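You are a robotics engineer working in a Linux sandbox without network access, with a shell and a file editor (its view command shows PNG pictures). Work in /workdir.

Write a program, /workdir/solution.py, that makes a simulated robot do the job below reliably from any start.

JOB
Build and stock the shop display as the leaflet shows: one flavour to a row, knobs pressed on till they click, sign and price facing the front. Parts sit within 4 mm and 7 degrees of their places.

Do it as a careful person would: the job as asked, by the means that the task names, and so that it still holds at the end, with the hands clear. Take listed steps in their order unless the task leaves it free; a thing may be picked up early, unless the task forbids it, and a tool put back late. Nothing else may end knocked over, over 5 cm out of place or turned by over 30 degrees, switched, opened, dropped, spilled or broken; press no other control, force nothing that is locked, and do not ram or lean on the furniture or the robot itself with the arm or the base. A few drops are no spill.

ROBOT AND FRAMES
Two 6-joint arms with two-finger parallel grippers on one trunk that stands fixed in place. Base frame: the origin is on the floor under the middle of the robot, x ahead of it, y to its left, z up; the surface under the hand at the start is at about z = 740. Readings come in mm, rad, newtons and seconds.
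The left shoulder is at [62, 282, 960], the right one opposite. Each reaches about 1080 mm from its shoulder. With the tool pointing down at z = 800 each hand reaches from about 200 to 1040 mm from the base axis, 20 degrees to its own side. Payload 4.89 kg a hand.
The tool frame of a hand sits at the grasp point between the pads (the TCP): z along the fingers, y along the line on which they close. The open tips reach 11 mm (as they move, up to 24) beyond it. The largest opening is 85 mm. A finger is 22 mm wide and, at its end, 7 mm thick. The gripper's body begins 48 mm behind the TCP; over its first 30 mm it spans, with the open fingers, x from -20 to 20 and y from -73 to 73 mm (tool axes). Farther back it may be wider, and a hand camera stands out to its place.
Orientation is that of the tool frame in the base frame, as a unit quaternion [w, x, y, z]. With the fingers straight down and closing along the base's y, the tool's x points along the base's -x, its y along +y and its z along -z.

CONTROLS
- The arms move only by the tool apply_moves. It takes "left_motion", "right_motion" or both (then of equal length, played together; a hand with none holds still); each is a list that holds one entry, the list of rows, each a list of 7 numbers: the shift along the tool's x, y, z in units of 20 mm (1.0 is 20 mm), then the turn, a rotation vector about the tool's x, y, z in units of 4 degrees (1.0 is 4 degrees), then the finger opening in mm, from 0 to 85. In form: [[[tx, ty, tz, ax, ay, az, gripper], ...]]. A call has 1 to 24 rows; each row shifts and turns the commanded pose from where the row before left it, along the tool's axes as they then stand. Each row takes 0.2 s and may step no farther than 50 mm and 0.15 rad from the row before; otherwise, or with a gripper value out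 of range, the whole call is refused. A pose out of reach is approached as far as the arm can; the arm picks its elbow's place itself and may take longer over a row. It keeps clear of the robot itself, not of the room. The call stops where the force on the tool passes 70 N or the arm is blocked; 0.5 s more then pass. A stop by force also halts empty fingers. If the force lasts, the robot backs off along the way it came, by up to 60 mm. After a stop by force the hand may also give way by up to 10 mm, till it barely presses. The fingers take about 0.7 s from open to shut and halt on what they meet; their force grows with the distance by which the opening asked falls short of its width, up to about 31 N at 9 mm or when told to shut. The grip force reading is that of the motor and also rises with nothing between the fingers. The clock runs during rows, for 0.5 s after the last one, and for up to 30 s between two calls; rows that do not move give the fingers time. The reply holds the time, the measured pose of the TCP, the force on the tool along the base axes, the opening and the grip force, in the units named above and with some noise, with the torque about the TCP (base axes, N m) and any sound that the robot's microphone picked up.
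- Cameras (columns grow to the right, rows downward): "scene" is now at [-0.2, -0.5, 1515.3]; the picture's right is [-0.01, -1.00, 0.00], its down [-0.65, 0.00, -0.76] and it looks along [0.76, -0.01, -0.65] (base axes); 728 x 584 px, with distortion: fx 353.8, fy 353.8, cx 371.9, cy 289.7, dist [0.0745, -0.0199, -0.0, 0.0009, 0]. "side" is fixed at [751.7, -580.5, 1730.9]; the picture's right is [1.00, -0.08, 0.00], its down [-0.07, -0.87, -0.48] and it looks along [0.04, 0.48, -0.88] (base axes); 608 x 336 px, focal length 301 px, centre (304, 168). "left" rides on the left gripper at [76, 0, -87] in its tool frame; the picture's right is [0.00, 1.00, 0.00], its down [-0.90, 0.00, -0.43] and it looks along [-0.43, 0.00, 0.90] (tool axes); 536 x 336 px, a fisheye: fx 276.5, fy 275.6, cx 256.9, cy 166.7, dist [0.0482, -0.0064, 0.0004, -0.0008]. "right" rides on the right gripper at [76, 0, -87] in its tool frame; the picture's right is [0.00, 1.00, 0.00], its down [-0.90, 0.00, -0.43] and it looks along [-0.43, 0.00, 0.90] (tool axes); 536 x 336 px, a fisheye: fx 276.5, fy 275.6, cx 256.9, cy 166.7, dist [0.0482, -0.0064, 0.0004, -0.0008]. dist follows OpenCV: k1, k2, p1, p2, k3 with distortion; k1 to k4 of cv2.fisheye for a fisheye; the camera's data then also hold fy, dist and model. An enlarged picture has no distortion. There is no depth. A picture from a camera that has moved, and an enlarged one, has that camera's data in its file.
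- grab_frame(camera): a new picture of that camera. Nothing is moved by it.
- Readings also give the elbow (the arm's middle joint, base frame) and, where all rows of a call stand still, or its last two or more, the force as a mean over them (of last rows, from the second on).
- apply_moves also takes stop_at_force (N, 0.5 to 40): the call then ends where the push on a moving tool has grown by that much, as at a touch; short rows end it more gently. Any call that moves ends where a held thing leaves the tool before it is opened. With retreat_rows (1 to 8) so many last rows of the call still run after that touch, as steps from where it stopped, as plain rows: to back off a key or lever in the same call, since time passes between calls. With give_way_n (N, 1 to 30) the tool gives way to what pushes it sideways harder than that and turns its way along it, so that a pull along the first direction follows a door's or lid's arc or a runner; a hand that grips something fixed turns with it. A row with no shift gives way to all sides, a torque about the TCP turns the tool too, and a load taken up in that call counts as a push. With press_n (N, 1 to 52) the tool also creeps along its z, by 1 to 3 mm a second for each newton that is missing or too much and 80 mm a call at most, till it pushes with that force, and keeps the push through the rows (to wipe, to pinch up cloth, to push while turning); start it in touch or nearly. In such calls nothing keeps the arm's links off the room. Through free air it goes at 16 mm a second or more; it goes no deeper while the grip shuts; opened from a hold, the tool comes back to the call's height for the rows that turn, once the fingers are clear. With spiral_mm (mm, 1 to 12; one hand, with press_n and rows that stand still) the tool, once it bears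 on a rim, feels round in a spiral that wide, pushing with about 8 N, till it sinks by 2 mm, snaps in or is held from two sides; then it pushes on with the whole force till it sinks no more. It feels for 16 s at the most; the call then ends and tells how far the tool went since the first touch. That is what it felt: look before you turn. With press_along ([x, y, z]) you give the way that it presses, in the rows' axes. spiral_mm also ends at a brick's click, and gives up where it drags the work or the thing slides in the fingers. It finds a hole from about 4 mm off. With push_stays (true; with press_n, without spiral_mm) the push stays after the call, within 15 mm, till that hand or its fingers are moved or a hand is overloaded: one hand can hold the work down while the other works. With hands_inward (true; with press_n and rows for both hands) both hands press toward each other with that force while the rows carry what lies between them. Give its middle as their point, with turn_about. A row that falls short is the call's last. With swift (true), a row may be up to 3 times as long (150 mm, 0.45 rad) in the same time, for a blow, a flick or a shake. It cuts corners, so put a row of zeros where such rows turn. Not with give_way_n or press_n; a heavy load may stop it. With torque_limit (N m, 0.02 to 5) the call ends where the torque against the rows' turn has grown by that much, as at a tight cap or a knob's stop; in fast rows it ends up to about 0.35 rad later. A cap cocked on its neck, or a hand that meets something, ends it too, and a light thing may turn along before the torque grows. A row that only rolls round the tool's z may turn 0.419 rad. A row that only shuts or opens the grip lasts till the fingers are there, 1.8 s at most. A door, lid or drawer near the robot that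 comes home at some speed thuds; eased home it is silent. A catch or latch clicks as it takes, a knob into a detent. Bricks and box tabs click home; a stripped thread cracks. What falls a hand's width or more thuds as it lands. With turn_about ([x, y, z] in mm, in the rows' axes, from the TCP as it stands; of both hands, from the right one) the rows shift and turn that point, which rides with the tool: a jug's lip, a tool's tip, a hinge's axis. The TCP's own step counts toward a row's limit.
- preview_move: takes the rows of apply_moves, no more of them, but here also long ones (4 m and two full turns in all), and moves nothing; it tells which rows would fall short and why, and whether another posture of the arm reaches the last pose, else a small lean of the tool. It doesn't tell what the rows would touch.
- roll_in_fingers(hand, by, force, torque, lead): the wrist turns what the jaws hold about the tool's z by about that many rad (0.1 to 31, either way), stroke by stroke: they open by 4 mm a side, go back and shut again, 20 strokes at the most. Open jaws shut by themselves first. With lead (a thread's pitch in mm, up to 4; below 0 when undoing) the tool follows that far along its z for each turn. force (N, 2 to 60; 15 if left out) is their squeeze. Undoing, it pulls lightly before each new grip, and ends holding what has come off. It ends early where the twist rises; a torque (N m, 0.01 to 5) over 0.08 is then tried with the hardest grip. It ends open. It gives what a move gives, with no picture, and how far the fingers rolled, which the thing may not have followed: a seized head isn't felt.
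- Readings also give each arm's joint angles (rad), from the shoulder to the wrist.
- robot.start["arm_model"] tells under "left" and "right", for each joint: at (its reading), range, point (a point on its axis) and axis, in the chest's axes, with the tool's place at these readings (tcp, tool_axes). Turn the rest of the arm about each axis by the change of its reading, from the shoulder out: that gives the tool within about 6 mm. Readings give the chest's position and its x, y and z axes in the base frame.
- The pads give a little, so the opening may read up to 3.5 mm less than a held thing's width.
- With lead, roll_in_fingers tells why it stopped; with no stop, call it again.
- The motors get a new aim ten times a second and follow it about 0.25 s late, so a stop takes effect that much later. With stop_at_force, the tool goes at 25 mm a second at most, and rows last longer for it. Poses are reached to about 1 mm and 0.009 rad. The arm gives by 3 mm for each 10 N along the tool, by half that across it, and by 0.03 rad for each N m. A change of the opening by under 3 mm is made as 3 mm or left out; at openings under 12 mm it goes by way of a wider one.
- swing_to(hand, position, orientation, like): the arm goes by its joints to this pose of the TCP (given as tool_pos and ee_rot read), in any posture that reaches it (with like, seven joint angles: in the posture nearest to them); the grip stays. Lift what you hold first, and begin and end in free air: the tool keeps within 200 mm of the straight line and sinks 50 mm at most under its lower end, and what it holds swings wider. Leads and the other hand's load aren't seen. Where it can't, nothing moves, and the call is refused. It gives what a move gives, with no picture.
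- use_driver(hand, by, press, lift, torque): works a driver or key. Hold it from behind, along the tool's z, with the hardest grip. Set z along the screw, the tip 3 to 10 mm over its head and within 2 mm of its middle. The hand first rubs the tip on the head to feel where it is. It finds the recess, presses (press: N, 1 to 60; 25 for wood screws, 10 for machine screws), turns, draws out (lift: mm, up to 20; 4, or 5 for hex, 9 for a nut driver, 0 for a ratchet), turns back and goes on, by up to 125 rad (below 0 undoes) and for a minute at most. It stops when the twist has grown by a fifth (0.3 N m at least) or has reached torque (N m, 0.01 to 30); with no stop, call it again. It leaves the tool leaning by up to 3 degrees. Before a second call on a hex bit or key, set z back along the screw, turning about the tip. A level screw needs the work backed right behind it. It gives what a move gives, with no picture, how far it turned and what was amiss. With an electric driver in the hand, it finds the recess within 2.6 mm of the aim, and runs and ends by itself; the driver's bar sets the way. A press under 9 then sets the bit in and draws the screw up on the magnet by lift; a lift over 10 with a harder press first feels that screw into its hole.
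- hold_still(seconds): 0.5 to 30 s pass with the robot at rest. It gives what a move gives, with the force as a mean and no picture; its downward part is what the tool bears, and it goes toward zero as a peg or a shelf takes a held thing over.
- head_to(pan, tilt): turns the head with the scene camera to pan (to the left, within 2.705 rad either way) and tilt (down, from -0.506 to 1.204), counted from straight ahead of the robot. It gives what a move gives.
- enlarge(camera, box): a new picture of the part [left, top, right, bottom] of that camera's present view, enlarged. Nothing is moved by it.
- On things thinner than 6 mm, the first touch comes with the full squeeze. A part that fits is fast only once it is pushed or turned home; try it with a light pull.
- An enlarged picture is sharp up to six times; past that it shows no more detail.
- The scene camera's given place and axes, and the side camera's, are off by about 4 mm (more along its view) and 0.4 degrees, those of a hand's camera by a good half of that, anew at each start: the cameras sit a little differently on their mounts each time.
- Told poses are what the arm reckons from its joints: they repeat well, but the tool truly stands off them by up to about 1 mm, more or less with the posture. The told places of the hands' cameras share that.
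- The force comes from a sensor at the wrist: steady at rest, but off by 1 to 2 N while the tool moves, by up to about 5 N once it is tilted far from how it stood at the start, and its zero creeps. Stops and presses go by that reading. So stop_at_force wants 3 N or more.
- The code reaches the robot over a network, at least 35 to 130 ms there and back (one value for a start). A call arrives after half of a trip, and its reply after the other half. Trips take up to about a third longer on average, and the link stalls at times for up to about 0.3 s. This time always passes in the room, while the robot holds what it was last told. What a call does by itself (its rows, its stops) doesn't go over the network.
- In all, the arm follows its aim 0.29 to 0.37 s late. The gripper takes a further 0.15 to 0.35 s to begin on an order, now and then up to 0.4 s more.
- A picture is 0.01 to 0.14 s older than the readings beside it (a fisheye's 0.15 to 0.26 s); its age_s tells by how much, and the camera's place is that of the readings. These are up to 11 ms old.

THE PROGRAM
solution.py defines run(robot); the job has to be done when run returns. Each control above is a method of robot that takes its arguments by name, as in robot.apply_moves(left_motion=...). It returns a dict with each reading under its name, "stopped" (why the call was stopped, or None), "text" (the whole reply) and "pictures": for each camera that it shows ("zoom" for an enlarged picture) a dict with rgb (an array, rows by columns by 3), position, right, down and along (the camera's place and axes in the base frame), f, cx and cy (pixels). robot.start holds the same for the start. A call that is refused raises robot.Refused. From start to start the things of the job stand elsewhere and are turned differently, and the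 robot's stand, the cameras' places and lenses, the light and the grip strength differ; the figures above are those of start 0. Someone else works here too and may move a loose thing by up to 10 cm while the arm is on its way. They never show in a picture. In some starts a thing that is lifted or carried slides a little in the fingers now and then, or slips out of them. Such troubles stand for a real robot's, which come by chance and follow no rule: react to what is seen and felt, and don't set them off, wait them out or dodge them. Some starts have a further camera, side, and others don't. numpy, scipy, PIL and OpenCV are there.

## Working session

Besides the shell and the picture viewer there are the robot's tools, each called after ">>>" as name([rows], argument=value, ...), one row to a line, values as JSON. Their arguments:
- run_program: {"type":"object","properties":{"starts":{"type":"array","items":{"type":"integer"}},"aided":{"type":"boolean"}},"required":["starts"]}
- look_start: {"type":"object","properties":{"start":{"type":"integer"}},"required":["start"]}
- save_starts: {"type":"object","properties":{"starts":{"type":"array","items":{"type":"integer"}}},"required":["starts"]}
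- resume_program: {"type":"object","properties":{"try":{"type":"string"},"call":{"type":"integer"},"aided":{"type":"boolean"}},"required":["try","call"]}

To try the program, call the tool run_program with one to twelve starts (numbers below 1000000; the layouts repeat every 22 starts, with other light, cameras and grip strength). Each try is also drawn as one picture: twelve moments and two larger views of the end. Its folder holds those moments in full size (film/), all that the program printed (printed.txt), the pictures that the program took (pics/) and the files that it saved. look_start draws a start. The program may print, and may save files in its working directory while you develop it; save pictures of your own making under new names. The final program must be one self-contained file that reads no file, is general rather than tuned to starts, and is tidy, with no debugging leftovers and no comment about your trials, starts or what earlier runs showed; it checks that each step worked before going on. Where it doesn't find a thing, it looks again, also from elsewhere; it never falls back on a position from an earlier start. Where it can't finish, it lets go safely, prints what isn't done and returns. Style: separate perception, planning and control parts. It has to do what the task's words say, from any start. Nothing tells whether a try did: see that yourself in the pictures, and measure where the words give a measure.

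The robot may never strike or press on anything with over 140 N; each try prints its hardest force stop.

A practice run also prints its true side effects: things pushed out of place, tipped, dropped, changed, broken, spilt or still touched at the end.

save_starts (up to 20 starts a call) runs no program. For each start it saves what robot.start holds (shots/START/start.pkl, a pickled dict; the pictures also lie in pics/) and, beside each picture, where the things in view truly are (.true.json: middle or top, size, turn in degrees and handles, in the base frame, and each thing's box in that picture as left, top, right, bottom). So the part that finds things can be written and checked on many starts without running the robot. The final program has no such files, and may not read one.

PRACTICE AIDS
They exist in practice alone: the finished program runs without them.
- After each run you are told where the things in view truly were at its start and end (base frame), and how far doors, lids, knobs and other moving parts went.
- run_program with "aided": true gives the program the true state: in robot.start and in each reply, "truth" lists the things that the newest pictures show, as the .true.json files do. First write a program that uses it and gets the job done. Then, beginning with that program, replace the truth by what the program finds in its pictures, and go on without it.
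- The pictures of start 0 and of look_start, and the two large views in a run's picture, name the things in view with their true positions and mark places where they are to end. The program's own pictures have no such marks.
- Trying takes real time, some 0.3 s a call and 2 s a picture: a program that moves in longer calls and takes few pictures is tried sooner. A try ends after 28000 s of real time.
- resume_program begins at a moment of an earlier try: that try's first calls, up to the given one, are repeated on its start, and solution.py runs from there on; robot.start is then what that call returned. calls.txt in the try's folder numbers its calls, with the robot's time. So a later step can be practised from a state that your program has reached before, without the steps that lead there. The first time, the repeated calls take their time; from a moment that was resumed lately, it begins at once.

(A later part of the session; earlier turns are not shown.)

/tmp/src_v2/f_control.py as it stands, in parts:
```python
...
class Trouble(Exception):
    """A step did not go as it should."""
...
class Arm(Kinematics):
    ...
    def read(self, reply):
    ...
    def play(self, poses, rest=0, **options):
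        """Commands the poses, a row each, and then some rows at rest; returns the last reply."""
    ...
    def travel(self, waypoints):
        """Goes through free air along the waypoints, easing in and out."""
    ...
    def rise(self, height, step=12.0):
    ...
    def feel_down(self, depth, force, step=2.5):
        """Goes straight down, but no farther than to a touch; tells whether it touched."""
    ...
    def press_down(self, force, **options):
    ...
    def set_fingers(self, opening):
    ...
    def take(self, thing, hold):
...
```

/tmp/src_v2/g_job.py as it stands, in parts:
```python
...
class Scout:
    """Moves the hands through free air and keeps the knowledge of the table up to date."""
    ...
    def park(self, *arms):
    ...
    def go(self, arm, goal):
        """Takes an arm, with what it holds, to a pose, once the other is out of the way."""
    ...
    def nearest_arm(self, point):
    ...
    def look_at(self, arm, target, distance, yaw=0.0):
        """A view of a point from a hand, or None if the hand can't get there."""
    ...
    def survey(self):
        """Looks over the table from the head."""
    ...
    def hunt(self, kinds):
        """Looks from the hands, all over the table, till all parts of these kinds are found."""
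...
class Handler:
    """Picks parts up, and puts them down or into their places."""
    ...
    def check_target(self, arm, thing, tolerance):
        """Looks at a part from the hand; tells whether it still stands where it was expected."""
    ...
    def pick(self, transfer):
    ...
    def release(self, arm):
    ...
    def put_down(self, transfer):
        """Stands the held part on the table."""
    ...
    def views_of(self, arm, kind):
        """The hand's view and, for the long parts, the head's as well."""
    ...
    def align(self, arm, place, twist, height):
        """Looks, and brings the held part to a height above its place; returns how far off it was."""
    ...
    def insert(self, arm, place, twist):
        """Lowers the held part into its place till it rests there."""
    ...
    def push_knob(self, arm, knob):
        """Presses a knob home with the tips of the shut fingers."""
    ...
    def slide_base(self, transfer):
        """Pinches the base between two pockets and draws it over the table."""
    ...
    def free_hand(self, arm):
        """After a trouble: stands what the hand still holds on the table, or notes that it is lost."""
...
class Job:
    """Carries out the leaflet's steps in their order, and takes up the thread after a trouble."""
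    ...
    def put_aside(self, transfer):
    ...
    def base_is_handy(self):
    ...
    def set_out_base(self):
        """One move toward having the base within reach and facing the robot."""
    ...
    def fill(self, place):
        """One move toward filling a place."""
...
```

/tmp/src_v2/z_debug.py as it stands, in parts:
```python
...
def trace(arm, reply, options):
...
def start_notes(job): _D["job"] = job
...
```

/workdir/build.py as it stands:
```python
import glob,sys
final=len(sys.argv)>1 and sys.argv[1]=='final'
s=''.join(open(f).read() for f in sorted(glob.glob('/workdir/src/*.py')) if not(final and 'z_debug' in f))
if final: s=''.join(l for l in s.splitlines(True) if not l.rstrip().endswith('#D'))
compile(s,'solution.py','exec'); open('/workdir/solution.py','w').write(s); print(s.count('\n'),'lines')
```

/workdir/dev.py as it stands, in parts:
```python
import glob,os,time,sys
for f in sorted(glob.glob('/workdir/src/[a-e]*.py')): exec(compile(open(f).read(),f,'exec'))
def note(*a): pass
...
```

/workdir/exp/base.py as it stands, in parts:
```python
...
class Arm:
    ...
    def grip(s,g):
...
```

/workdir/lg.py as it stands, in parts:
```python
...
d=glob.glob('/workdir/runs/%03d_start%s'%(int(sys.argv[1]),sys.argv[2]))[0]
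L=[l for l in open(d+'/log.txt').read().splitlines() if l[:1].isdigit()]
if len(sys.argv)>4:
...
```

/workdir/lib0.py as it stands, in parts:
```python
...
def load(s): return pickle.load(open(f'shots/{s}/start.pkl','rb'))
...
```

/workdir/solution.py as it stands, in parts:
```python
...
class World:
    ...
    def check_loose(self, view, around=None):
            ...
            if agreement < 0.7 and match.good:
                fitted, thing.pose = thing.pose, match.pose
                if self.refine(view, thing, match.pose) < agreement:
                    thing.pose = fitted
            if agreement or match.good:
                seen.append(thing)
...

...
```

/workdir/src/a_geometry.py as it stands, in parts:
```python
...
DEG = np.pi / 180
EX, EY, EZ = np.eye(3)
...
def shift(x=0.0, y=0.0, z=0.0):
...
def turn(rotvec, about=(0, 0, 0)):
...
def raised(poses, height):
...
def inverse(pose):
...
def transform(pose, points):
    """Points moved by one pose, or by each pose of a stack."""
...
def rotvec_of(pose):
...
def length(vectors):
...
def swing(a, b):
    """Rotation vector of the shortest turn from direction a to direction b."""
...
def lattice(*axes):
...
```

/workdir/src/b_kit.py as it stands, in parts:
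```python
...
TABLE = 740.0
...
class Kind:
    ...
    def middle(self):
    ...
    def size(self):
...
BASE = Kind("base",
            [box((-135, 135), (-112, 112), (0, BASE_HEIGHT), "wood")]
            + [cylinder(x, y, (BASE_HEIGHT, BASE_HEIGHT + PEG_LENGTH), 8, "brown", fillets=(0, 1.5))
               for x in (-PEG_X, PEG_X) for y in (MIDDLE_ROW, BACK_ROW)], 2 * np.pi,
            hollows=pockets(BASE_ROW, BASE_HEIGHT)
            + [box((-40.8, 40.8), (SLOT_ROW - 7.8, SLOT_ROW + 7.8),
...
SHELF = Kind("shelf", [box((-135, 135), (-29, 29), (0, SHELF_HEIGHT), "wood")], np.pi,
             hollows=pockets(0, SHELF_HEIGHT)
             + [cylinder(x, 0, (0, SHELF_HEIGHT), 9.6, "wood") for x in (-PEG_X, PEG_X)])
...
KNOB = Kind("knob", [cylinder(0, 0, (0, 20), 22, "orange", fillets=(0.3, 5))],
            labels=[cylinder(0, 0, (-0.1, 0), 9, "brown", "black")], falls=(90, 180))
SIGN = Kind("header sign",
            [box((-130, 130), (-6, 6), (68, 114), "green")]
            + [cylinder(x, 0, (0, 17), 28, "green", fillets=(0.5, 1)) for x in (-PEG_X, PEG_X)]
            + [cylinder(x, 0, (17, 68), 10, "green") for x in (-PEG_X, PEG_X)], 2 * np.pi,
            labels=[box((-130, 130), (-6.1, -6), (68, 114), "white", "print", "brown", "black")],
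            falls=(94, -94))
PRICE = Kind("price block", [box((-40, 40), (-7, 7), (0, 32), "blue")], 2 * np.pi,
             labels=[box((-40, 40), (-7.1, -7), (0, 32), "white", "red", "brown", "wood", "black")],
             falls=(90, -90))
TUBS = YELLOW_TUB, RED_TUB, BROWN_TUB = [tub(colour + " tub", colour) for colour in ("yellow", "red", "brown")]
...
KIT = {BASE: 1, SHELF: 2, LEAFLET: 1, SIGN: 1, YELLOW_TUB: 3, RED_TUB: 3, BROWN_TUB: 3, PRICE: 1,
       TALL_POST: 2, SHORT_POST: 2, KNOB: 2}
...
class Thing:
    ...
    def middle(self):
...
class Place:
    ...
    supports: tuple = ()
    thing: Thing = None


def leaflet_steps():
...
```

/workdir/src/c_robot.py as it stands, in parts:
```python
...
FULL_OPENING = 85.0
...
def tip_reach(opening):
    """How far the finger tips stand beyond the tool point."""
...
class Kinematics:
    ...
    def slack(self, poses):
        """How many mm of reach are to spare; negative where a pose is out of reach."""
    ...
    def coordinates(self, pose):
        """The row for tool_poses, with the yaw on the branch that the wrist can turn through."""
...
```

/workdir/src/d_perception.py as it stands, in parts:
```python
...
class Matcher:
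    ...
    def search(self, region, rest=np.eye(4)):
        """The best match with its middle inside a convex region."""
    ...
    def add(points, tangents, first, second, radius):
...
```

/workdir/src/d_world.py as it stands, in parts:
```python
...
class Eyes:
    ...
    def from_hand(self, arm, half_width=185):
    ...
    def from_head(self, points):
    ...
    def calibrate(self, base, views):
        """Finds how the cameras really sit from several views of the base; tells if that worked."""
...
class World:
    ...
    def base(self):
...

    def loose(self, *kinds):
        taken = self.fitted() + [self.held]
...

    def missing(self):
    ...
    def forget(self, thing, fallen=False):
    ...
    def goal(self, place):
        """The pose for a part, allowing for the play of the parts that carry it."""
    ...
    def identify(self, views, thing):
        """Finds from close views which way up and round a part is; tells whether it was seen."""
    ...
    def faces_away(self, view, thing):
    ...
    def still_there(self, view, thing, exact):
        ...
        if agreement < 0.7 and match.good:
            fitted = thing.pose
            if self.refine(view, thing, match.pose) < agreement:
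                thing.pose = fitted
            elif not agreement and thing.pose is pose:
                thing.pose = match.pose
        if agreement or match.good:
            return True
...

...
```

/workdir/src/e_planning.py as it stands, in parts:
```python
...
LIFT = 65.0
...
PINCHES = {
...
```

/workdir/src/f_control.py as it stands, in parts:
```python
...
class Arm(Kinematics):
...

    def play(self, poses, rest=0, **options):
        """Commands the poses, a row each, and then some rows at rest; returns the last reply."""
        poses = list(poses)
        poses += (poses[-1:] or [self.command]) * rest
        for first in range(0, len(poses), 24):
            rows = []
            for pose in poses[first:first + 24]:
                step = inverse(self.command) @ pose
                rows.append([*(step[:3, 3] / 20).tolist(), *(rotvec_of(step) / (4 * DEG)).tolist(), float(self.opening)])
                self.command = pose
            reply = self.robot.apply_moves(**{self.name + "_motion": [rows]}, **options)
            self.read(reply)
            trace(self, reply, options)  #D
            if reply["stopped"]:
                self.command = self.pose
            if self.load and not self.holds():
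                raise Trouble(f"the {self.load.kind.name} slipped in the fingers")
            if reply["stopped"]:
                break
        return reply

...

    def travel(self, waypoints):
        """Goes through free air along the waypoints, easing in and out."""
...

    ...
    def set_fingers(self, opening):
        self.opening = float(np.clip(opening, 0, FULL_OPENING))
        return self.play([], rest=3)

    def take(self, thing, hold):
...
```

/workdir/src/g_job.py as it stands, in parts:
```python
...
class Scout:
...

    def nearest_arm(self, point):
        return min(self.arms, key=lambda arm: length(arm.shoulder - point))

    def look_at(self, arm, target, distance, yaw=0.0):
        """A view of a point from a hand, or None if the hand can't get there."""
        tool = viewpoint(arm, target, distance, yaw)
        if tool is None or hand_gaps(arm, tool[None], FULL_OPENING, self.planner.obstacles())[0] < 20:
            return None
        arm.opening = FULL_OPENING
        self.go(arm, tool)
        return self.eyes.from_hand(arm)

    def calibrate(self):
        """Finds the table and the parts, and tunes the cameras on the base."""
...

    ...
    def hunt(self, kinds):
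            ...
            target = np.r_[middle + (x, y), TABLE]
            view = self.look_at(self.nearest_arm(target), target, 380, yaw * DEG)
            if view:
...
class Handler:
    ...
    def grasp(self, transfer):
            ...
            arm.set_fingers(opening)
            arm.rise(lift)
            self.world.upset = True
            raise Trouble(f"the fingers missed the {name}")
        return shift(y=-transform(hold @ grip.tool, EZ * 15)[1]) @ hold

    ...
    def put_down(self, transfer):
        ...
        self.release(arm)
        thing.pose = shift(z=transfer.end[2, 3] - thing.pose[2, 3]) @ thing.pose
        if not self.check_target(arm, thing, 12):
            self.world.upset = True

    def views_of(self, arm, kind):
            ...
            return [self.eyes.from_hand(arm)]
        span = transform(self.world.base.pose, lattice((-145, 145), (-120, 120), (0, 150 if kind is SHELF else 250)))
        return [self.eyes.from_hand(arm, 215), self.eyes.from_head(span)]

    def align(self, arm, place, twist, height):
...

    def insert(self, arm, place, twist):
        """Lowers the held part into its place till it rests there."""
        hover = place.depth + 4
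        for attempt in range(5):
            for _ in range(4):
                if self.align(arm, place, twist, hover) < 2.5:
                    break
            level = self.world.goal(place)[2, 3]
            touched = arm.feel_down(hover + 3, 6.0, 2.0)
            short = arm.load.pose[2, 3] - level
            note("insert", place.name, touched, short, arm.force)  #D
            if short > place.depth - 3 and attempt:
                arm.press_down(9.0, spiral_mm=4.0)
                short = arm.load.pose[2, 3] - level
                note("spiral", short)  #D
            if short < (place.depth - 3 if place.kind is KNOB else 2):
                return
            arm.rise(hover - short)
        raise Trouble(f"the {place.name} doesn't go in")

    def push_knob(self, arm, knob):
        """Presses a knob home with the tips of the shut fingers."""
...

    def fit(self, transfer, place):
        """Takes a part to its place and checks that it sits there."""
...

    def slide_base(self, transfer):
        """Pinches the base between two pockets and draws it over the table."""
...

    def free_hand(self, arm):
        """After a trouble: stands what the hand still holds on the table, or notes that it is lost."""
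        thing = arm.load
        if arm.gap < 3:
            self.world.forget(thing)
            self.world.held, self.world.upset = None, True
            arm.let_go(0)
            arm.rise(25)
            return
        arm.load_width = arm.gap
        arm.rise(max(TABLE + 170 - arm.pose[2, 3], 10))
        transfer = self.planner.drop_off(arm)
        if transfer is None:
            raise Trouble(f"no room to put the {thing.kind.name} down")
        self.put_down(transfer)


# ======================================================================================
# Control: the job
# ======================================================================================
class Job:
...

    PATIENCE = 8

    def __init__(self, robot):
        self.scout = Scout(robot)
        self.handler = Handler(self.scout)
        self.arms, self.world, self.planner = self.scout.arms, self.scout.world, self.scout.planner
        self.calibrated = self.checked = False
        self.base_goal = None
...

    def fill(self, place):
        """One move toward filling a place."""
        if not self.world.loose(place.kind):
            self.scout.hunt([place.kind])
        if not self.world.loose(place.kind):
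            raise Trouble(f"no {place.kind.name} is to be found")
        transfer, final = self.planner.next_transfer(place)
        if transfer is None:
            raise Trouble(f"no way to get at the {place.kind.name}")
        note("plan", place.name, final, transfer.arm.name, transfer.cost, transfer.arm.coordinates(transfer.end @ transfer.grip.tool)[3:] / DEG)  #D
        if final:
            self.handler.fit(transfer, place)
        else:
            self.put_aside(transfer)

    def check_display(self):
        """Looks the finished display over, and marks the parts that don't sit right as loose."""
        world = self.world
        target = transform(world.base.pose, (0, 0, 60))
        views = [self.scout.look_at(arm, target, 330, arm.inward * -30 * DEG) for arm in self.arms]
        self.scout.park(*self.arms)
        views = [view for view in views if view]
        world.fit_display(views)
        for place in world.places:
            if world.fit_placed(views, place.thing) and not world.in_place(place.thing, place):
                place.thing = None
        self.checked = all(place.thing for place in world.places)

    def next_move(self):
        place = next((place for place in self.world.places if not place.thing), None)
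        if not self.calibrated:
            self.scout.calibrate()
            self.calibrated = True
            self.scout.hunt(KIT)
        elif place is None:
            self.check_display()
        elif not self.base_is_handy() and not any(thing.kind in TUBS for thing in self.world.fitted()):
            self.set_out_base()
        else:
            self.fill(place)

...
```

```bash
cd /workdir && cat > ed.py <<'E'
def sub(path, old, new):
    path='/workdir/src/'+path; s=open(path).read()
    assert s.count(old)==1, (path, old, s.count(old))
    open(path,'w').write(s.replace(old,new))
def between(path, start, end, new):
    path='/workdir/src/'+path; s=open(path).read()
    assert s.count(start)==1, (path, start, s.count(start))
    a=s.index(start); b=s.index(end,a) if end else len(s)
    open(path,'w').write(s[:a]+new+s[b:])
A,B,C,D,W,P,F,G='a_geometry.py b_kit.py c_robot.py d_perception.py d_world.py e_planning.py f_control.py g_job.py'.split()
E
python3 - <<'E'
from ed import *
sub(W,'''            fitted = thing.pose
            if self.refine(view, thing, match.pose) < agreement:
                thing.pose = fitted
            elif not agreement and thing.pose is pose:
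                thing.pose = match.pose
''','''            fitted, thing.pose = thing.pose, match.pose
            if self.refine(view, thing, match.pose) < agreement:
                thing.pose = fitted
''')
between(F,'    def play(','    def travel(','''    def play(self, poses, rest=0, **options):
        """Commands the poses, a row each, and then some rows at rest; returns the last reply."""
        poses = list(poses)
        poses += (poses[-1:] or [self.command]) * rest
        for first in range(0, len(poses), 24):
            batch = poses[first:first + 24]
            steps = inverse(np.array([self.command] + batch[:-1])) @ np.array(batch)
            rows = np.c_[steps[:, :3, 3] / 20, rotvec_of(steps) / (4 * DEG), np.full(len(batch), self.opening)]
            reply = self.robot.apply_moves(**{self.name + "_motion": [rows.tolist()]}, **options)
            self.read(reply)
            self.command = self.pose if reply["stopped"] else batch[-1]
            trace(self, reply, options)  #D
            if self.load and (abs(self.gap - self.load_width) > 4 or "left the tool" in str(reply["stopped"])):
                raise Trouble(f"the {self.load.kind.name} slipped in the fingers")
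            if reply["stopped"]:
                break
        return reply

''')

between(G,'    def calibrate(self):','    def calibrate(self):','''    def look_around(self, target, distance):
        """Close views of a point from two sides."""
        views = []
        for arm, yaw in itertools.product(self.arms_by_nearness(target), (-55, 55, 0, -110, 110)):
            if len(views) < 2:
                views += filter(None, [self.look_at(arm, target, distance, yaw * DEG)])
        return views

    def inspect(self, thing):
        """Makes sure which way up and round a part is."""
        views = self.look_around(thing.middle(), 210 + 0.4 * thing.kind.size.max())
        if not self.world.identify(views, thing):
            self.world.forget(thing, fallen=True)
            raise Trouble(f"the {thing.kind.name} is not seen from close by")

''')
sub(G,'''    def nearest_arm(self, point):
        return min(self.arms, key=lambda arm: length(arm.shoulder - point))
''','''    def arms_by_nearness(self, point):
        return sorted(self.arms, key=lambda arm: length(arm.shoulder - point))
''')
sub(G,'self.look_at(self.nearest_arm(target), target','self.look_at(self.arms_by_nearness(target)[0], target')
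sub(G,'''        """A view of a point from a hand, or None if the hand can't get there."""
        tool = viewpoint(arm, target, distance, yaw)
        if tool is None or hand_gaps(arm, tool[None], FULL_OPENING, self.planner.obstacles())[0] < 20:
            return None
        arm.opening = FULL_OPENING
        self.go(arm, tool)
        return self.eyes.from_hand(arm)
''','''        """A view of a point from a hand, at about that distance, or None if the hand can't get there."""
        for tool in (viewpoint(arm, target, distance + more, yaw) for more in (0, 45, 90)):
            if tool is not None and hand_gaps(arm, tool[None], FULL_OPENING, self.planner.obstacles())[0] > 20:
                self.go(arm, tool)
                arm.set_fingers(FULL_OPENING)
                return self.eyes.from_hand(arm)
        return None
''')
sub(F,'''        self.opening = float(np.clip(opening, 0, FULL_OPENING))
        return self.play([], rest=3)
''','''        opening, before = float(np.clip(opening, 0, FULL_OPENING)), self.opening
        self.opening = opening
        if opening != before:
            self.play([], rest=3)
''')
sub(G,'''            arm.rise(lift)
            self.world.upset = True
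            raise Trouble(f"the fingers missed the {name}")''','''            arm.rise(lift)
            if thing.kind is not BASE:
                self.world.forget(thing, fallen=True)
            raise Trouble(f"the fingers missed the {name}")''')
sub(G,'''        thing.pose = shift(z=transfer.end[2, 3] - thing.pose[2, 3]) @ thing.pose
        if not self.check_target(arm, thing, 12):
            self.world.upset = True
''','''        thing.pose = shift(*(thing.pose - transfer.end)[:2, 3]) @ transfer.end
        thing.sure = transfer.start[2, 2] > 0.8 and thing.upright
        if not self.check_target(arm, thing, 12) and thing in self.world.things:
            thing.sure = False
''')
between(G,'    def insert(','    def push_knob(','''    def insert(self, arm, place, twist):
        """Lowers the held part into its place till it rests there."""
        hover, tight = place.depth + 4, place.kind is KNOB
        for attempt in range(4):
            for _ in range(4):
                if self.align(arm, place, twist, hover) < 2.5:
                    break
            level = self.world.goal(place)[2, 3]
            touched = arm.feel_down(hover + 6, 6.0, 2.0)
            short = arm.load.pose[2, 3] - level
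            note("insert", place.name, touched, short, arm.force)  #D
            if 2.5 < short < hover and (attempt or tight):
                arm.press_down(9.0, spiral_mm=4.0)
                short = arm.load.pose[2, 3] - level
                note("spiral", short)  #D
            if short < (4 if attempt or tight else 2.5):
                return
            arm.rise(max(hover - short, 5))
        raise Trouble(f"the {place.name} doesn't go in")

''')
between(G,'    def fit(self, transfer, place):','    def slide_base(','''    def check_seat(self, arm, thing, expected):
        """Finds where a part has come to rest, from more sides if in doubt; tells whether it was seen."""
        views = self.views_of(arm, thing.kind)
        self.world.fit_display(views)
        thing.pose = expected
        seen, sure = self.world.fit_placed(views, thing)
        if not sure:
            thing.pose = expected
            views = self.scout.look_around(thing.middle(), 230 + 0.4 * thing.kind.size.max())
            seen, _ = self.world.fit_placed(views, thing)
        return seen

    def fit(self, transfer, place):
        """Takes a part to its place and checks that it sits there."""
        arm, thing, world = transfer.arm, transfer.thing, self.world
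        twist = inverse(world.goal(place)) @ transfer.end
        self.pick(transfer)
        self.scout.go(arm, raised(world.goal(place) @ twist @ transfer.grip.tool, lift_height(thing.kind)))
        arm.heard_click = False
        self.insert(arm, place, twist)
        if place.kind is KNOB:
            arm.press_down(32.0)
            note("press", arm.heard_click, arm.load.pose[2, 3] - world.goal(place)[2, 3], arm.force)  #D
        self.release(arm)
        seen = self.check_seat(arm, thing, world.goal(place) @ twist)
        if place.kind is KNOB and seen and not arm.heard_click and length((thing.pose - world.goal(place))[:2, 3]) < 3:
            self.push_knob(arm, thing, transfer.end @ transfer.grip.tool)
            seen = self.check_seat(arm, thing, world.goal(place) @ twist)
        if place.kind is KNOB and arm.heard_click:
            thing.pose, place.clicked = world.goal(place), True
        elif not seen:
            world.forget(thing, fallen=True)
            raise Trouble(f"the {place.name} is not seen in its place")
        elif not world.in_place(thing, place):
            raise Trouble(f"the {place.name} doesn't sit right")
        place.thing = thing

''')
between(G,'    def push_knob(','    def check_seat(','''    def push_knob(self, arm, knob, stance):
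        """Presses a knob home with the tips of the shut fingers."""
        tool = turn(swing(stance[:3, 2], -EZ), stance[:3, 3]) @ stance
        if arm.slack(raised(tool[None], LIFT))[0] < 5:
            tool = stance.copy()
        tool[:3, 3] = transform(knob.pose, EZ * KNOB.size[2]) - tool[:3, 2] * tip_reach(0)
        self.scout.go(arm, raised(tool, 50))
        arm.set_fingers(0)
        if arm.feel_down(60, 6.0, 4.0):
            arm.press_down(45.0)
        note("push", arm.heard_click)  #D
        arm.rise(LIFT)
        arm.set_fingers(FULL_OPENING / 2)

''')
sub(B,'''    thing: Thing = None
''','''    thing: Thing = None
    clicked: bool = False
''')
between(G,'    def free_hand(','# ====','''    def free_hand(self, arm):
        """After a trouble: stands what the hand still holds on the table, or notes that it is lost."""
        thing, arm.load = arm.load, None
        arm.play([], rest=6)
        if arm.gap > 3:
            arm.take(thing, arm.hold)
            arm.rise(max(TABLE + 170 - arm.pose[2, 3], 10))
            if transfer := self.planner.drop_off(arm):
                self.put_down(transfer)
                return
            arm.feel_down(arm.pose[2, 3] - TABLE, 5.0, 5.0)
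            self.release(arm)
        else:
            self.world.held = None
            arm.rise(25)
        self.world.forget(thing, fallen=True)


''')
sub(G,'    PATIENCE = 8\n','    PATIENCE = 16  # moves that may pass without one more part in its place\n')
sub(G,'''        self.scout = Scout(robot)
        self.handler = Handler(self.scout)
''','''        self.scout = Scout(robot)
        self.handler = Handler(self.scout)
        self.setbacks, self.last_setback = (Trouble, robot.Refused), None
''')
between(G,'    def fill(self, place):',None,'''    def fill(self, place):
        """One move toward filling a place."""
        world, kind = self.world, place.kind
        if not world.loose(kind):
            self.scout.hunt([kind])
        if not world.loose(kind):
            world.upset.add(kind)
            raise Trouble(f"no {kind.name} is to be found")
        for thing in world.loose(kind):
            if not thing.sure:
                self.scout.inspect(thing)
        transfer, final = self.planner.next_transfer(place)
        if transfer is None:
            for thing in world.loose(kind):
                thing.sure = False
            raise Trouble(f"no way to get at the {kind.name}")
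        note("plan", place.name, final, transfer.thing.kind.name, transfer.arm.name, transfer.cost, transfer.arm.coordinates(transfer.end @ transfer.grip.tool)[3:] / DEG)  #D
        if final:
            self.handler.fit(transfer, place)
        else:
            self.put_aside(transfer)

    def check_display(self):
        """Looks the finished display over, and reopens the places whose parts don't sit right."""
        world = self.world
        target = transform(world.base.pose, (0, 0, 60))
        views = [self.scout.look_at(arm, target, 330, arm.inward * -30 * DEG) for arm in self.arms]
        self.scout.park(*self.arms)
        front = self.scout.eyes.from_head(world.display_span())
        views = [view for view in views if view] + [front]
        world.fit_display(views)
        carrying = [support for place in world.places for support in place.supports]
        for place in world.places:
            thing, expected = place.thing, place.thing.pose
            if place in carrying or place.clicked:
                continue
            if not world.fit_placed(views[:-1], thing)[1]:
                thing.pose = expected
                if not world.fit_placed(self.scout.look_around(thing.middle(), 250), thing)[0]:
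                    world.forget(thing, fallen=True)
                    continue
            if place.kind in (SIGN, PRICE) and world.faces_away(front, thing):
                thing.pose = thing.pose @ turn(EZ * np.pi)
            if not world.in_place(thing, place):
                place.thing = None
        self.checked = all(place.thing for place in world.places)

    def next_move(self):
        place = next((place for place in self.world.places if not place.thing), None)
        if not self.calibrated:
            self.scout.calibrate()
            self.calibrated = True
            self.scout.hunt(KIT)
        elif place is None:
            self.check_display()
        elif not self.base_is_handy() and not any(thing.kind in TUBS for thing in self.world.fitted()):
            self.set_out_base()
        else:
            self.fill(place)

    def free_hands(self):
        for arm in self.arms:
            if arm.load:
                self.handler.free_hand(arm)

    def recover(self, troubles):
        self.free_hands()
        for arm in self.arms:
            if troubles > 1 and arm.pose[2, 3] < TABLE + 200:
                arm.rise(30)
        if self.calibrated and (troubles > 1 or self.world.missing()):
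            self.scout.survey()

    def attempt(self, action, *arguments):
        """Carries out an action; tells whether it went without trouble."""
        try:
            action(*arguments)
        except self.setbacks as setback:
            note("TROUBLE", setback)  #D
            self.last_setback = setback
            return False
        return True

    def work(self):
        most, idle, troubles = 0, 0, 0
        while not self.checked and idle < self.PATIENCE:
            ready = not troubles or self.attempt(self.recover, troubles)
            troubles = 0 if ready and self.attempt(self.next_move) else troubles + 1
            fitted = len(self.world.fitted())
            most, idle = max(most, fitted), 0 if fitted > most else idle + 1

    def finish(self):
        """Lets go, clears the hands away and prints whatever isn't done."""
        reason = self.last_setback
        for _ in range(3):
            if self.attempt(self.free_hands) and self.attempt(self.scout.park, *self.arms):
                break
        places = self.world.places
        undone = [place.name + " not in its place" for place in places if not place.thing]
        undone += [place.name + " not heard to click" for place in places
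                   if place.kind is KNOB and place.thing and not place.clicked]
        if undone or not self.checked:
            print("Not done:", ", ".join(undone) or "the last check", f"(last trouble: {reason})")
        else:
            print("The display is built and stocked.")


def run(robot):
    job = Job(robot)
    start_notes(job)  #D
    job.work()
    job.finish()
''')
sub(G,'''        span = transform(self.world.base.pose, lattice((-145, 145), (-120, 120), (0, 150 if kind is SHELF else 250)))
        return [self.eyes.from_hand(arm, 215), self.eyes.from_head(span)]
''','''        return [self.eyes.from_hand(arm, 215), self.eyes.from_head(self.world.display_span(150 if kind is SHELF else 250))]
''')
sub(W,'''    def loose(self, *kinds):''','''    def display_span(self, height=220):
        return transform(self.base.pose, lattice((-145, 145), (-120, 120), (0, height)))

    def loose(self, *kinds):''')
E
python3 build.py; rm -f /tmp/world*.pkl; python3 exp/plansim.py 1 7 2>&1 | cut -c1-1200; python3 -c "
from dev import *
for k in PINCHES: print(k.name,len(grips_of(k)),len(grips_of(k,False)))
print(len(hand_spheres(30)))"
```

```text
2397 lines
world 1 ['short post'] [] err 2.6 [1158.  -71.] -98
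1 11s base (825,-140,-90)->(765,-110,-90); aside red tu r t0 c1.1; aside knob r t0 c1.1; base r t0 c0.6 lean; tall p r t8 c1.2; tall p r t0 c1.1; short  r t0 c2.2; short  r t24 c7.1; shelf r t0 c1.6; shelf r t0 c1.5; knob r t0 c2.4; knob r t0 c2.4; yellow l t32 c2.4; yellow l t24 c1.9; yellow l t16 c1.5; red tu l t16 c1.6; red tu l t32 c3.7; red tu r t8 c2.1; brown  l t8 c1.2; brown  l t8 c2.3; brown  l t8 c2.3; price  l t-8 c3.8; header r t8 c2.5
world 7 [] [] err 2.1 [1130.  -82.] -88
7 11s base (839,-149,-89)->(759,-59,-90); aside brown  r t0 c1.1; aside price  r t0 c1.7; base r t0 c0.6 lean; tall p r t-16 c4.5; tall p r t-40 c5.3; short  r t0 c2.2; short  r t16 c2.5; shelf r t0 c1.5; shelf r t0 c1.6; knob r t0 c2.4; knob r t0 c2.4; yellow l t24 c1.8; yellow l t32 c2.6; yellow r t8 c1.2; red tu r t-8 c1.6; red tu l t8 c2.3; red tu l t-8 c2.1; brown  r t0 c1.1; brown  l t8 c2.4; brown  l t16 c2.9; price  r t-8 c3.7; header r t8 c2.4
short post 26 14
tall post 26 14
knob 9 14
shelf 21 0
header sign 68 40
price block 98 28
yellow tub 26 24
red tub 26 24
brown tub 26 24
405
```

```bash
cd /workdir && python3 - <<'E'
from ed import *
sub(G,'''                views += filter(None, [self.look_at(arm, target, distance, yaw * DEG)])
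        return views
''','''                views += filter(None, [self.look_at(arm, target, distance, yaw * DEG)])
        if not views:
            raise Trouble("no hand gets near enough to look")
        return views
''')
sub(G,'''        target = transform(world.base.pose, (0, 0, 60))
        views = [self.scout.look_at(arm, target, 330, arm.inward * -30 * DEG) for arm in self.arms]
        self.scout.park(*self.arms)
        front = self.scout.eyes.from_head(world.display_span())
        views = [view for view in views if view] + [front]
        world.fit_display(views)
''','''        self.scout.park(*self.arms)
        front = self.scout.eyes.from_head(world.display_span())
        views = self.scout.look_around(transform(world.base.pose, (0, 0, 60)), 340)
        world.fit_display(views + [front])
''')
sub(G,'world.fit_placed(views[:-1], thing)[1]','world.fit_placed(views, thing)[1]')
E
python3 build.py
```

```text
2397 lines
```

>>> run_program(starts=[0,1,3,100,101,102])

```text
start 0: the program ran to its end; ended at 1027 s after 532 calls; force stops 0; side effects: none; picture: runs/018_start0/film.png
truly, at the start (base frame, mm): display base middle [860.0, -65.0, 756.0], turned -93.0 degrees; short post middle [609.0, -262.0, 764.0], turned -99.0 degrees; short post middle [1018.0, -171.0, 764.0], turned -148.0 degrees; display shelf middle [680.0, -355.0, 746.0], turned -89.0 degrees; tall post middle [869.0, -440.0, 781.0], turned 147.0 degrees; tall post middle [891.0, -366.0, 781.0], turned -108.0 degrees; display shelf middle [776.0, -361.0, 746.0], turned -86.0 degrees; header sign middle [947.0, -375.0, 797.0], turned -92.0 degrees; price block middle [669.0, -16.0, 756.0], turned 70.0 degrees; spiral cracker tub middle [888.0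, 437.0, 766.0], turned 31.0 degrees; spiral cracker tub middle [613.0, 275.0, 766.0], turned 61.0 degrees; spiral cracker tub middle [831.0, 184.0, 766.0], turned 97.0 degrees; macaroni tub middle [792.0, 319.0, 766.0], turned -37.0 degrees; macaroni tub middle [713.0, 450.0, 766.0], turned 62.0 degrees; macaroni tub middle [970.0, 218.0, 766.0], turned -119.0 degrees; cheese stick tub middle [959.0, 129.0, 766.0], turned 70.0 degrees
truly, at the end (base frame, mm): display base middle [763.0, -67.0, 756.0], turned -93.0 degrees; short post middle [772.0, -185.0, 784.0], turned -92.0 degrees; short post middle [784.0, 50.0, 784.0], turned -128.0 degrees; display shelf middle [845.0, -71.0, 826.0], turned 87.0 degrees; tall post middle [839.0, -189.0, 801.0], turned 165.0 degrees; tall post middle [849.0, 47.0, 801.0], turned -70.0 degrees; display shelf middle [777.0, -68.0, 792.0], turned 87.0 degrees; header sign middle [844.0, -71.0, 889.0], turned -92.0 degrees; price block middle [667.0, -62.0, 768.0], turned -93.0 degrees; spiral cracker tub middle [715.0, 3.0, 778.0], turned -11.0 degrees; spiral cracker tub middle [712.0, -65.0, 778.0], turned 49.0 degrees; spiral cracker tub middle [709.0, -132.0, 778.0], turned 94.0 degrees; macaroni tub middle [777.0, -67.0, 816.0], turned -80.0 degrees; macaroni tub middle [780.0, 0.0, 816.0], turned 9.0 degrees; macaroni tub middle [774.0, -136.0, 816.0], turned -141.0 degrees; cheese stick tub middle [841.0, -138.0, 850.0], turned 51.0 degrees
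The display is built and stocked.

start 1: the program ran to its end; ended at 1645 s after 716 calls; force stops 0; side effects: none; picture: runs/018_start1/film.png
truly, at the start (base frame, mm): display base middle [825.0, -140.0, 756.0], turned -91.0 degrees; short post middle [1036.0, -349.0, 764.0], turned 151.0 degrees; short post middle [766.0, -686.0, 764.0], turned 56.0 degrees; display shelf middle [660.0, -562.0, 746.0], turned -87.0 degrees; tall post middle [840.0, -367.0, 781.0], turned 38.0 degrees; tall post middle [834.0, -427.0, 781.0], turned -142.0 degrees; display shelf middle [760.0, -461.0, 746.0], turned -87.0 degrees; header sign middle [956.0, -445.0, 797.0], turned -79.0 degrees; price block middle [628.0, 192.0, 756.0], turned 91.0 degrees; spiral cracker tub middle [956.0, 346.0, 766.0], turned 104.0 degrees; spiral cracker tub middle [714.0, 245.0, 766.0], turned -111.0 degrees; spiral cracker tub middle [900.0, 210.0, 766.0], turned 159.0 degrees; macaroni tub middle [995.0, -3.0, 766.0], turned 92.0 degrees; macaroni tub middle [737.0, 63.0, 766.0], turned -27.0 degrees; macaroni tub middle [657.0, -104.0, 766.0], turned -53.0 degrees; cheese stick tub middle [994.0, 257.0, 766.0], turned 72.0 degrees
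truly, at the end (base frame, mm): display base middle [767.0, -113.0, 756.0], turned -91.0 degrees; short post middle [785.0, 5.0, 784.0], turned -149.0 degrees; short post middle [780.0, -231.0, 784.0], turned 94.0 degrees; display shelf middle [849.0, -115.0, 826.0], turned 89.0 degrees; tall post middle [850.0, 4.0, 801.0], turned 97.0 degrees; tall post middle [846.0, -232.0, 801.0], turned -134.0 degrees; display shelf middle [782.0, -114.0, 792.0], turned 89.0 degrees; header sign middle [956.0, -445.0, 797.0], turned -79.0 degrees; price block middle [628.0, 192.0, 756.0], turned 91.0 degrees; spiral cracker tub middle [956.0, 346.0, 766.0], turned 104.0 degrees; spiral cracker tub middle [714.0, 245.0, 766.0], turned -111.0 degrees; spiral cracker tub middle [900.0, 210.0, 766.0], turned 159.0 degrees; macaroni tub middle [838.0, -331.0, 766.0], turned 44.0 degrees; macaroni tub middle [737.0, 63.0, 766.0], turned -27.0 degrees; macaroni tub middle [867.0, -583.0, 766.0], turned -94.0 degrees; cheese stick tub middle [848.0, -114.0, 850.0], turned 10.0 degrees
Not done: left yellow tub not in its place, right red tub not in its place, middle red tub not in its place, left red tub not in its place, right brown tub not in its place, middle brown tub not in its place, left brown tub not in its place, price block not in its place, header sign not in its place (last trouble: no way to get at the yellow tub)

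start 3: the program ran to its end; ended at 1076 s after 563 calls; force stops 0; side effects: none; picture: runs/018_start3/film.png
truly, at the start (base frame, mm): display base middle [865.0, -125.0, 756.0], turned 1.0 degrees; short post middle [913.0, -344.0, 764.0], turned -27.0 degrees; short post middle [815.0, -667.0, 764.0], turned -49.0 degrees; display shelf middle [670.0, -530.0, 746.0], turned -97.0 degrees; tall post middle [852.0, -392.0, 781.0], turned 100.0 degrees; tall post middle [914.0, -535.0, 781.0], turned 58.0 degrees; display shelf middle [775.0, -455.0, 746.0], turned -91.0 degrees; header sign middle [985.0, -492.0, 797.0], turned -95.0 degrees; price block middle [663.0, -81.0, 756.0], turned -160.0 degrees; spiral cracker tub middle [735.0, 155.0, 766.0], turned 15.0 degrees; spiral cracker tub middle [920.0, 171.0, 766.0], turned -92.0 degrees; spiral cracker tub middle [746.0, 266.0, 766.0], turned 102.0 degrees; macaroni tub middle [975.0, 353.0, 766.0], turned -16.0 degrees; macaroni tub middle [1020.0, 230.0, 766.0], turned 24.0 degrees; macaroni tub middle [755.0, 52.0, 766.0], turned -39.0 degrees; cheese stick tub middle [930.0, 59.0, 766.0], turned -59.0 degrees
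truly, at the end (base frame, mm): display base middle [746.0, -124.0, 756.0], turned -81.0 degrees; short post middle [742.0, -6.0, 784.0], turned -7.0 degrees; short post middle [780.0, -239.0, 784.0], turned -18.0 degrees; display shelf middle [826.0, -111.0, 826.0], turned 99.0 degrees; tall post middle [807.0, 5.0, 801.0], turned 129.0 degrees; tall post middle [845.0, -228.0, 801.0], turned 68.0 degrees; display shelf middle [761.0, -123.0, 792.0], turned 99.0 degrees; header sign middle [826.0, -111.0, 889.0], turned -81.0 degrees; price block middle [650.0, -140.0, 768.0], turned -81.0 degrees; spiral cracker tub middle [706.0, -200.0, 778.0], turned -3.0 degrees; spiral cracker tub middle [695.0, -134.0, 778.0], turned -42.0 degrees; spiral cracker tub middle [685.0, -66.0, 778.0], turned 81.0 degrees; macaroni tub middle [750.0, -56.0, 816.0], turned 26.0 degrees; macaroni tub middle [760.0, -122.0, 816.0], turned -7.0 degrees; macaroni tub middle [770.0, -190.0, 816.0], turned -71.0 degrees; cheese stick tub middle [836.0, -178.0, 850.0], turned -89.0 degrees
The display is built and stocked.

start 100: the program ran to its end; ended at 1025 s after 517 calls; force stops 0; side effects: none; picture: runs/018_start100/film.png
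truly, at the start (base frame, mm): display base middle [839.0, -1.0, 756.0], turned -88.0 degrees; short post middle [1083.0, -229.0, 764.0], turned -124.0 degrees; short post middle [884.0, -444.0, 764.0], turned -84.0 degrees; display shelf middle [646.0, -346.0, 746.0], turned -89.0 degrees; tall post middle [894.0, -375.0, 781.0], turned -132.0 degrees; tall post middle [933.0, -560.0, 781.0], turned -36.0 degrees; display shelf middle [805.0, -407.0, 746.0], turned -93.0 degrees; header sign middle [946.0, -359.0, 797.0], turned -91.0 degrees; price block middle [662.0, -49.0, 756.0], turned 132.0 degrees; spiral cracker tub middle [733.0, 308.0, 766.0], turned -151.0 degrees; spiral cracker tub middle [879.0, 282.0, 766.0], turned 97.0 degrees; spiral cracker tub middle [646.0, 304.0, 766.0], turned 158.0 degrees; macaroni tub middle [985.0, 314.0, 766.0], turned -41.0 degrees; macaroni tub middle [949.0, 190.0, 766.0], turned -89.0 degrees; macaroni tub middle [711.0, 451.0, 766.0], turned -61.0 degrees; cheese stick tub middle [803.0, 198.0, 766.0], turned -93.0 degrees
truly, at the end (base frame, mm): display base middle [738.0, -33.0, 756.0], turned -89.0 degrees; short post middle [756.0, -151.0, 784.0], turned 100.0 degrees; short post middle [751.0, 85.0, 784.0], turned -43.0 degrees; display shelf middle [753.0, -33.0, 792.0], turned 91.0 degrees; tall post middle [816.0, 86.0, 801.0], turned -91.0 degrees; tall post middle [822.0, -150.0, 801.0], turned 26.0 degrees; display shelf middle [820.0, -32.0, 826.0], turned 91.0 degrees; header sign middle [819.0, -32.0, 889.0], turned -88.0 degrees; price block middle [641.0, -35.0, 768.0], turned -88.0 degrees; spiral cracker tub middle [687.0, -34.0, 778.0], turned 170.0 degrees; spiral cracker tub middle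 [685.0, 34.0, 778.0], turned 68.0 degrees; spiral cracker tub middle [688.0, -102.0, 778.0], turned 149.0 degrees; macaroni tub middle [753.0, -33.0, 816.0], turned 0.0 degrees; macaroni tub middle [754.0, -100.0, 816.0], turned -99.0 degrees; macaroni tub middle [752.0, 34.0, 816.0], turned -40.0 degrees; cheese stick tub middle [821.0, -99.0, 850.0], turned -112.0 degrees
The display is built and stocked.

start 101: the program ran to its end; ended at 959 s after 523 calls; force stops 0; side effects: none; picture: runs/018_start101/film.png
truly, at the start (base frame, mm): display base middle [838.0, -14.0, 756.0], turned -92.0 degrees; short post middle [865.0, -218.0, 764.0], turned 170.0 degrees; short post middle [851.0, -521.0, 764.0], turned 160.0 degrees; display shelf middle [693.0, -310.0, 746.0], turned -89.0 degrees; tall post middle [998.0, -90.0, 781.0], turned 9.0 degrees; tall post middle [1042.0, -305.0, 781.0], turned 145.0 degrees; display shelf middle [776.0, -333.0, 746.0], turned -90.0 degrees; header sign middle [932.0, -303.0, 797.0], turned -93.0 degrees; price block middle [771.0, 212.0, 756.0], turned 166.0 degrees; spiral cracker tub middle [871.0, 309.0, 766.0], turned -130.0 degrees; spiral cracker tub middle [722.0, 324.0, 766.0], turned 133.0 degrees; spiral cracker tub middle [970.0, 188.0, 766.0], turned -27.0 degrees; macaroni tub middle [958.0, 349.0, 766.0], turned -84.0 degrees; macaroni tub middle [702.0, 503.0, 766.0], turned -89.0 degrees; macaroni tub middle [732.0, 408.0, 766.0], turned 92.0 degrees; cheese stick tub middle [791.0, 477.0, 766.0], turned 91.0 degrees
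truly, at the end (base frame, mm): display base middle [745.0, -2.0, 756.0], turned -92.0 degrees; short post middle [764.0, 116.0, 784.0], turned -163.0 degrees; short post middle [756.0, -120.0, 784.0], turned -162.0 degrees; display shelf middle [760.0, -2.0, 792.0], turned 88.0 degrees; tall post middle [830.0, 113.0, 801.0], turned 16.0 degrees; tall post middle [822.0, -123.0, 801.0], turned -107.0 degrees; display shelf middle [826.0, -5.0, 826.0], turned 88.0 degrees; header sign middle [825.0, -5.0, 889.0], turned -92.0 degrees; price block middle [648.0, 2.0, 768.0], turned -93.0 degrees; spiral cracker tub middle [696.0, 68.0, 778.0], turned -162.0 degrees; spiral cracker tub middle [693.0, 0.0, 778.0], turned 160.0 degrees; spiral cracker tub middle [690.0, -68.0, 778.0], turned -28.0 degrees; macaroni tub middle [758.0, -70.0, 816.0], turned -96.0 degrees; macaroni tub middle [762.0, 67.0, 816.0], turned -139.0 degrees; macaroni tub middle [760.0, -3.0, 816.0], turned 100.0 degrees; cheese stick tub middle [828.0, 64.0, 850.0], turned 20.0 degrees
The display is built and stocked.

start 102: the program ran to its end; ended at 1065 s after 563 calls; force stops 0; side effects: none; picture: runs/018_start102/film.png
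truly, at the start (base frame, mm): display base middle [849.0, -69.0, 756.0], turned -90.0 degrees; short post middle [866.0, -269.0, 764.0], turned 120.0 degrees; short post middle [1007.0, -493.0, 764.0], turned -37.0 degrees; display shelf middle [662.0, -385.0, 746.0], turned -82.0 degrees; tall post middle [1020.0, -362.0, 781.0], turned 136.0 degrees; tall post middle [1038.0, -302.0, 781.0], turned -109.0 degrees; display shelf middle [767.0, -390.0, 746.0], turned -95.0 degrees; header sign middle [956.0, -361.0, 797.0], turned -91.0 degrees; price block middle [665.0, 12.0, 756.0], turned 135.0 degrees; spiral cracker tub middle [871.0, 235.0, 766.0], turned 172.0 degrees; spiral cracker tub middle [778.0, 321.0, 766.0], turned 81.0 degrees; spiral cracker tub middle [748.0, 178.0, 766.0], turned 152.0 degrees; macaroni tub middle [774.0, 425.0, 766.0], turned 172.0 degrees; macaroni tub middle [646.0, 334.0, 766.0], turned 122.0 degrees; macaroni tub middle [973.0, 125.0, 766.0], turned -88.0 degrees; cheese stick tub middle [891.0, 129.0, 766.0], turned 139.0 degrees
truly, at the end (base frame, mm): display base middle [778.0, -86.0, 756.0], turned -91.0 degrees; short post middle [795.0, 32.0, 784.0], turned 69.0 degrees; short post middle [792.0, -204.0, 784.0], turned 10.0 degrees; display shelf middle [860.0, -87.0, 826.0], turned 89.0 degrees; tall post middle [860.0, 31.0, 801.0], turned -146.0 degrees; tall post middle [858.0, -205.0, 801.0], turned -91.0 degrees; display shelf middle [793.0, -86.0, 792.0], turned 89.0 degrees; header sign middle [859.0, -87.0, 889.0], turned -91.0 degrees; price block middle [681.0, -84.0, 768.0], turned -91.0 degrees; spiral cracker tub middle [727.0, -85.0, 778.0], turned 140.0 degrees; spiral cracker tub middle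 [727.0, -17.0, 778.0], turned 50.0 degrees; spiral cracker tub middle [726.0, -154.0, 778.0], turned 152.0 degrees; macaroni tub middle [794.0, -18.0, 816.0], turned -168.0 degrees; macaroni tub middle [792.0, -87.0, 816.0], turned 151.0 degrees; macaroni tub middle [791.0, -154.0, 816.0], turned -89.0 degrees; cheese stick tub middle [858.0, -156.0, 850.0], turned 109.0 degrees
The display is built and stocked.
```

```bash
cd /workdir && cat > tr.py <<'E'
# tr.py RUN: troubles and oddities of all starts of a run
import sys,re,glob
for d in sorted(glob.glob('/workdir/runs/%03d_start*'%int(sys.argv[1]))):
    L=open(d+'/log.txt').read().splitlines(); out=[]; worst=(0,'')
    for l in L:
        if 'TROUBLE' in l or re.search(r'plan .* False|push |press False|thud',l): out.append(re.sub(r'TROUBLE |\[.*| the','',l)[:70])
        m=re.match(r'(\d+) insert (.*) (True|False) (\S+)',l)
        if m and not -2.5<float(m[4])<2.5 and 'knob' not in l: out.append('%s ins %s %s'%(m[1],m[2],m[4]))
        m=re.match(r'(\d+) seated (.*?) ([\d.]+) ([\d.]+)',l)
        if m: worst=max(worst,(float(m[3]),m[2]))
    print(d.split('_')[-1],worst,'; '.join(out[:int(sys.argv[2]) if len(sys.argv)>2 else 14]))
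E
python3 tr.py 18 40
```

```text
start0 (1.98, 'left yellow tub') 543 the yellow tub has moved
start1 (0.89, 'top shelf') 69 the red tub has moved; 562 REPLY stopped in row 10 (left hand): held thing left tool; command; 562 the yellow tub slipped in fingers; 657 the yellow tub is not seen from close by; 749 plan left yellow tub False red tub right 3.80 ; 873 no way to get at yellow tub; 890 the yellow tub is not seen from close by; 987 no yellow tub is to be found; 1073 no way to get at yellow tub; 1099 no way to get at yellow tub; 1125 the yellow tub is not seen from close by; 1217 no way to get at yellow tub; 1242 the yellow tub is not seen from close by; 1339 no yellow tub is to be found; 1427 no way to get at yellow tub; 1453 the yellow tub is not seen from close by; 1544 no way to get at yellow tub; 1637 no way to get at yellow tub
start100 (2.29, 'left yellow tub') 106 the knob has moved
start101 (1.35, 'header sign') 147 the base has moved; 150 the base is not where it was
start102 (1.78, 'middle yellow tub') 123 the knob slipped in fingers; 197 ins left tall post 10.51; 200 ins left tall post 10.17; 223 plan right tall post False header sign right 2.32 ; 231 the right arm stopped: stopped in row 3 (right hand): held thing l; 231 plan right tall post False header sign right 2.07 ; 376 the shelf slipped in fingers; 507 the knob is not seen from close by
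start3 (1.62, 'right red tub') 388 the shelf is not where it was
```

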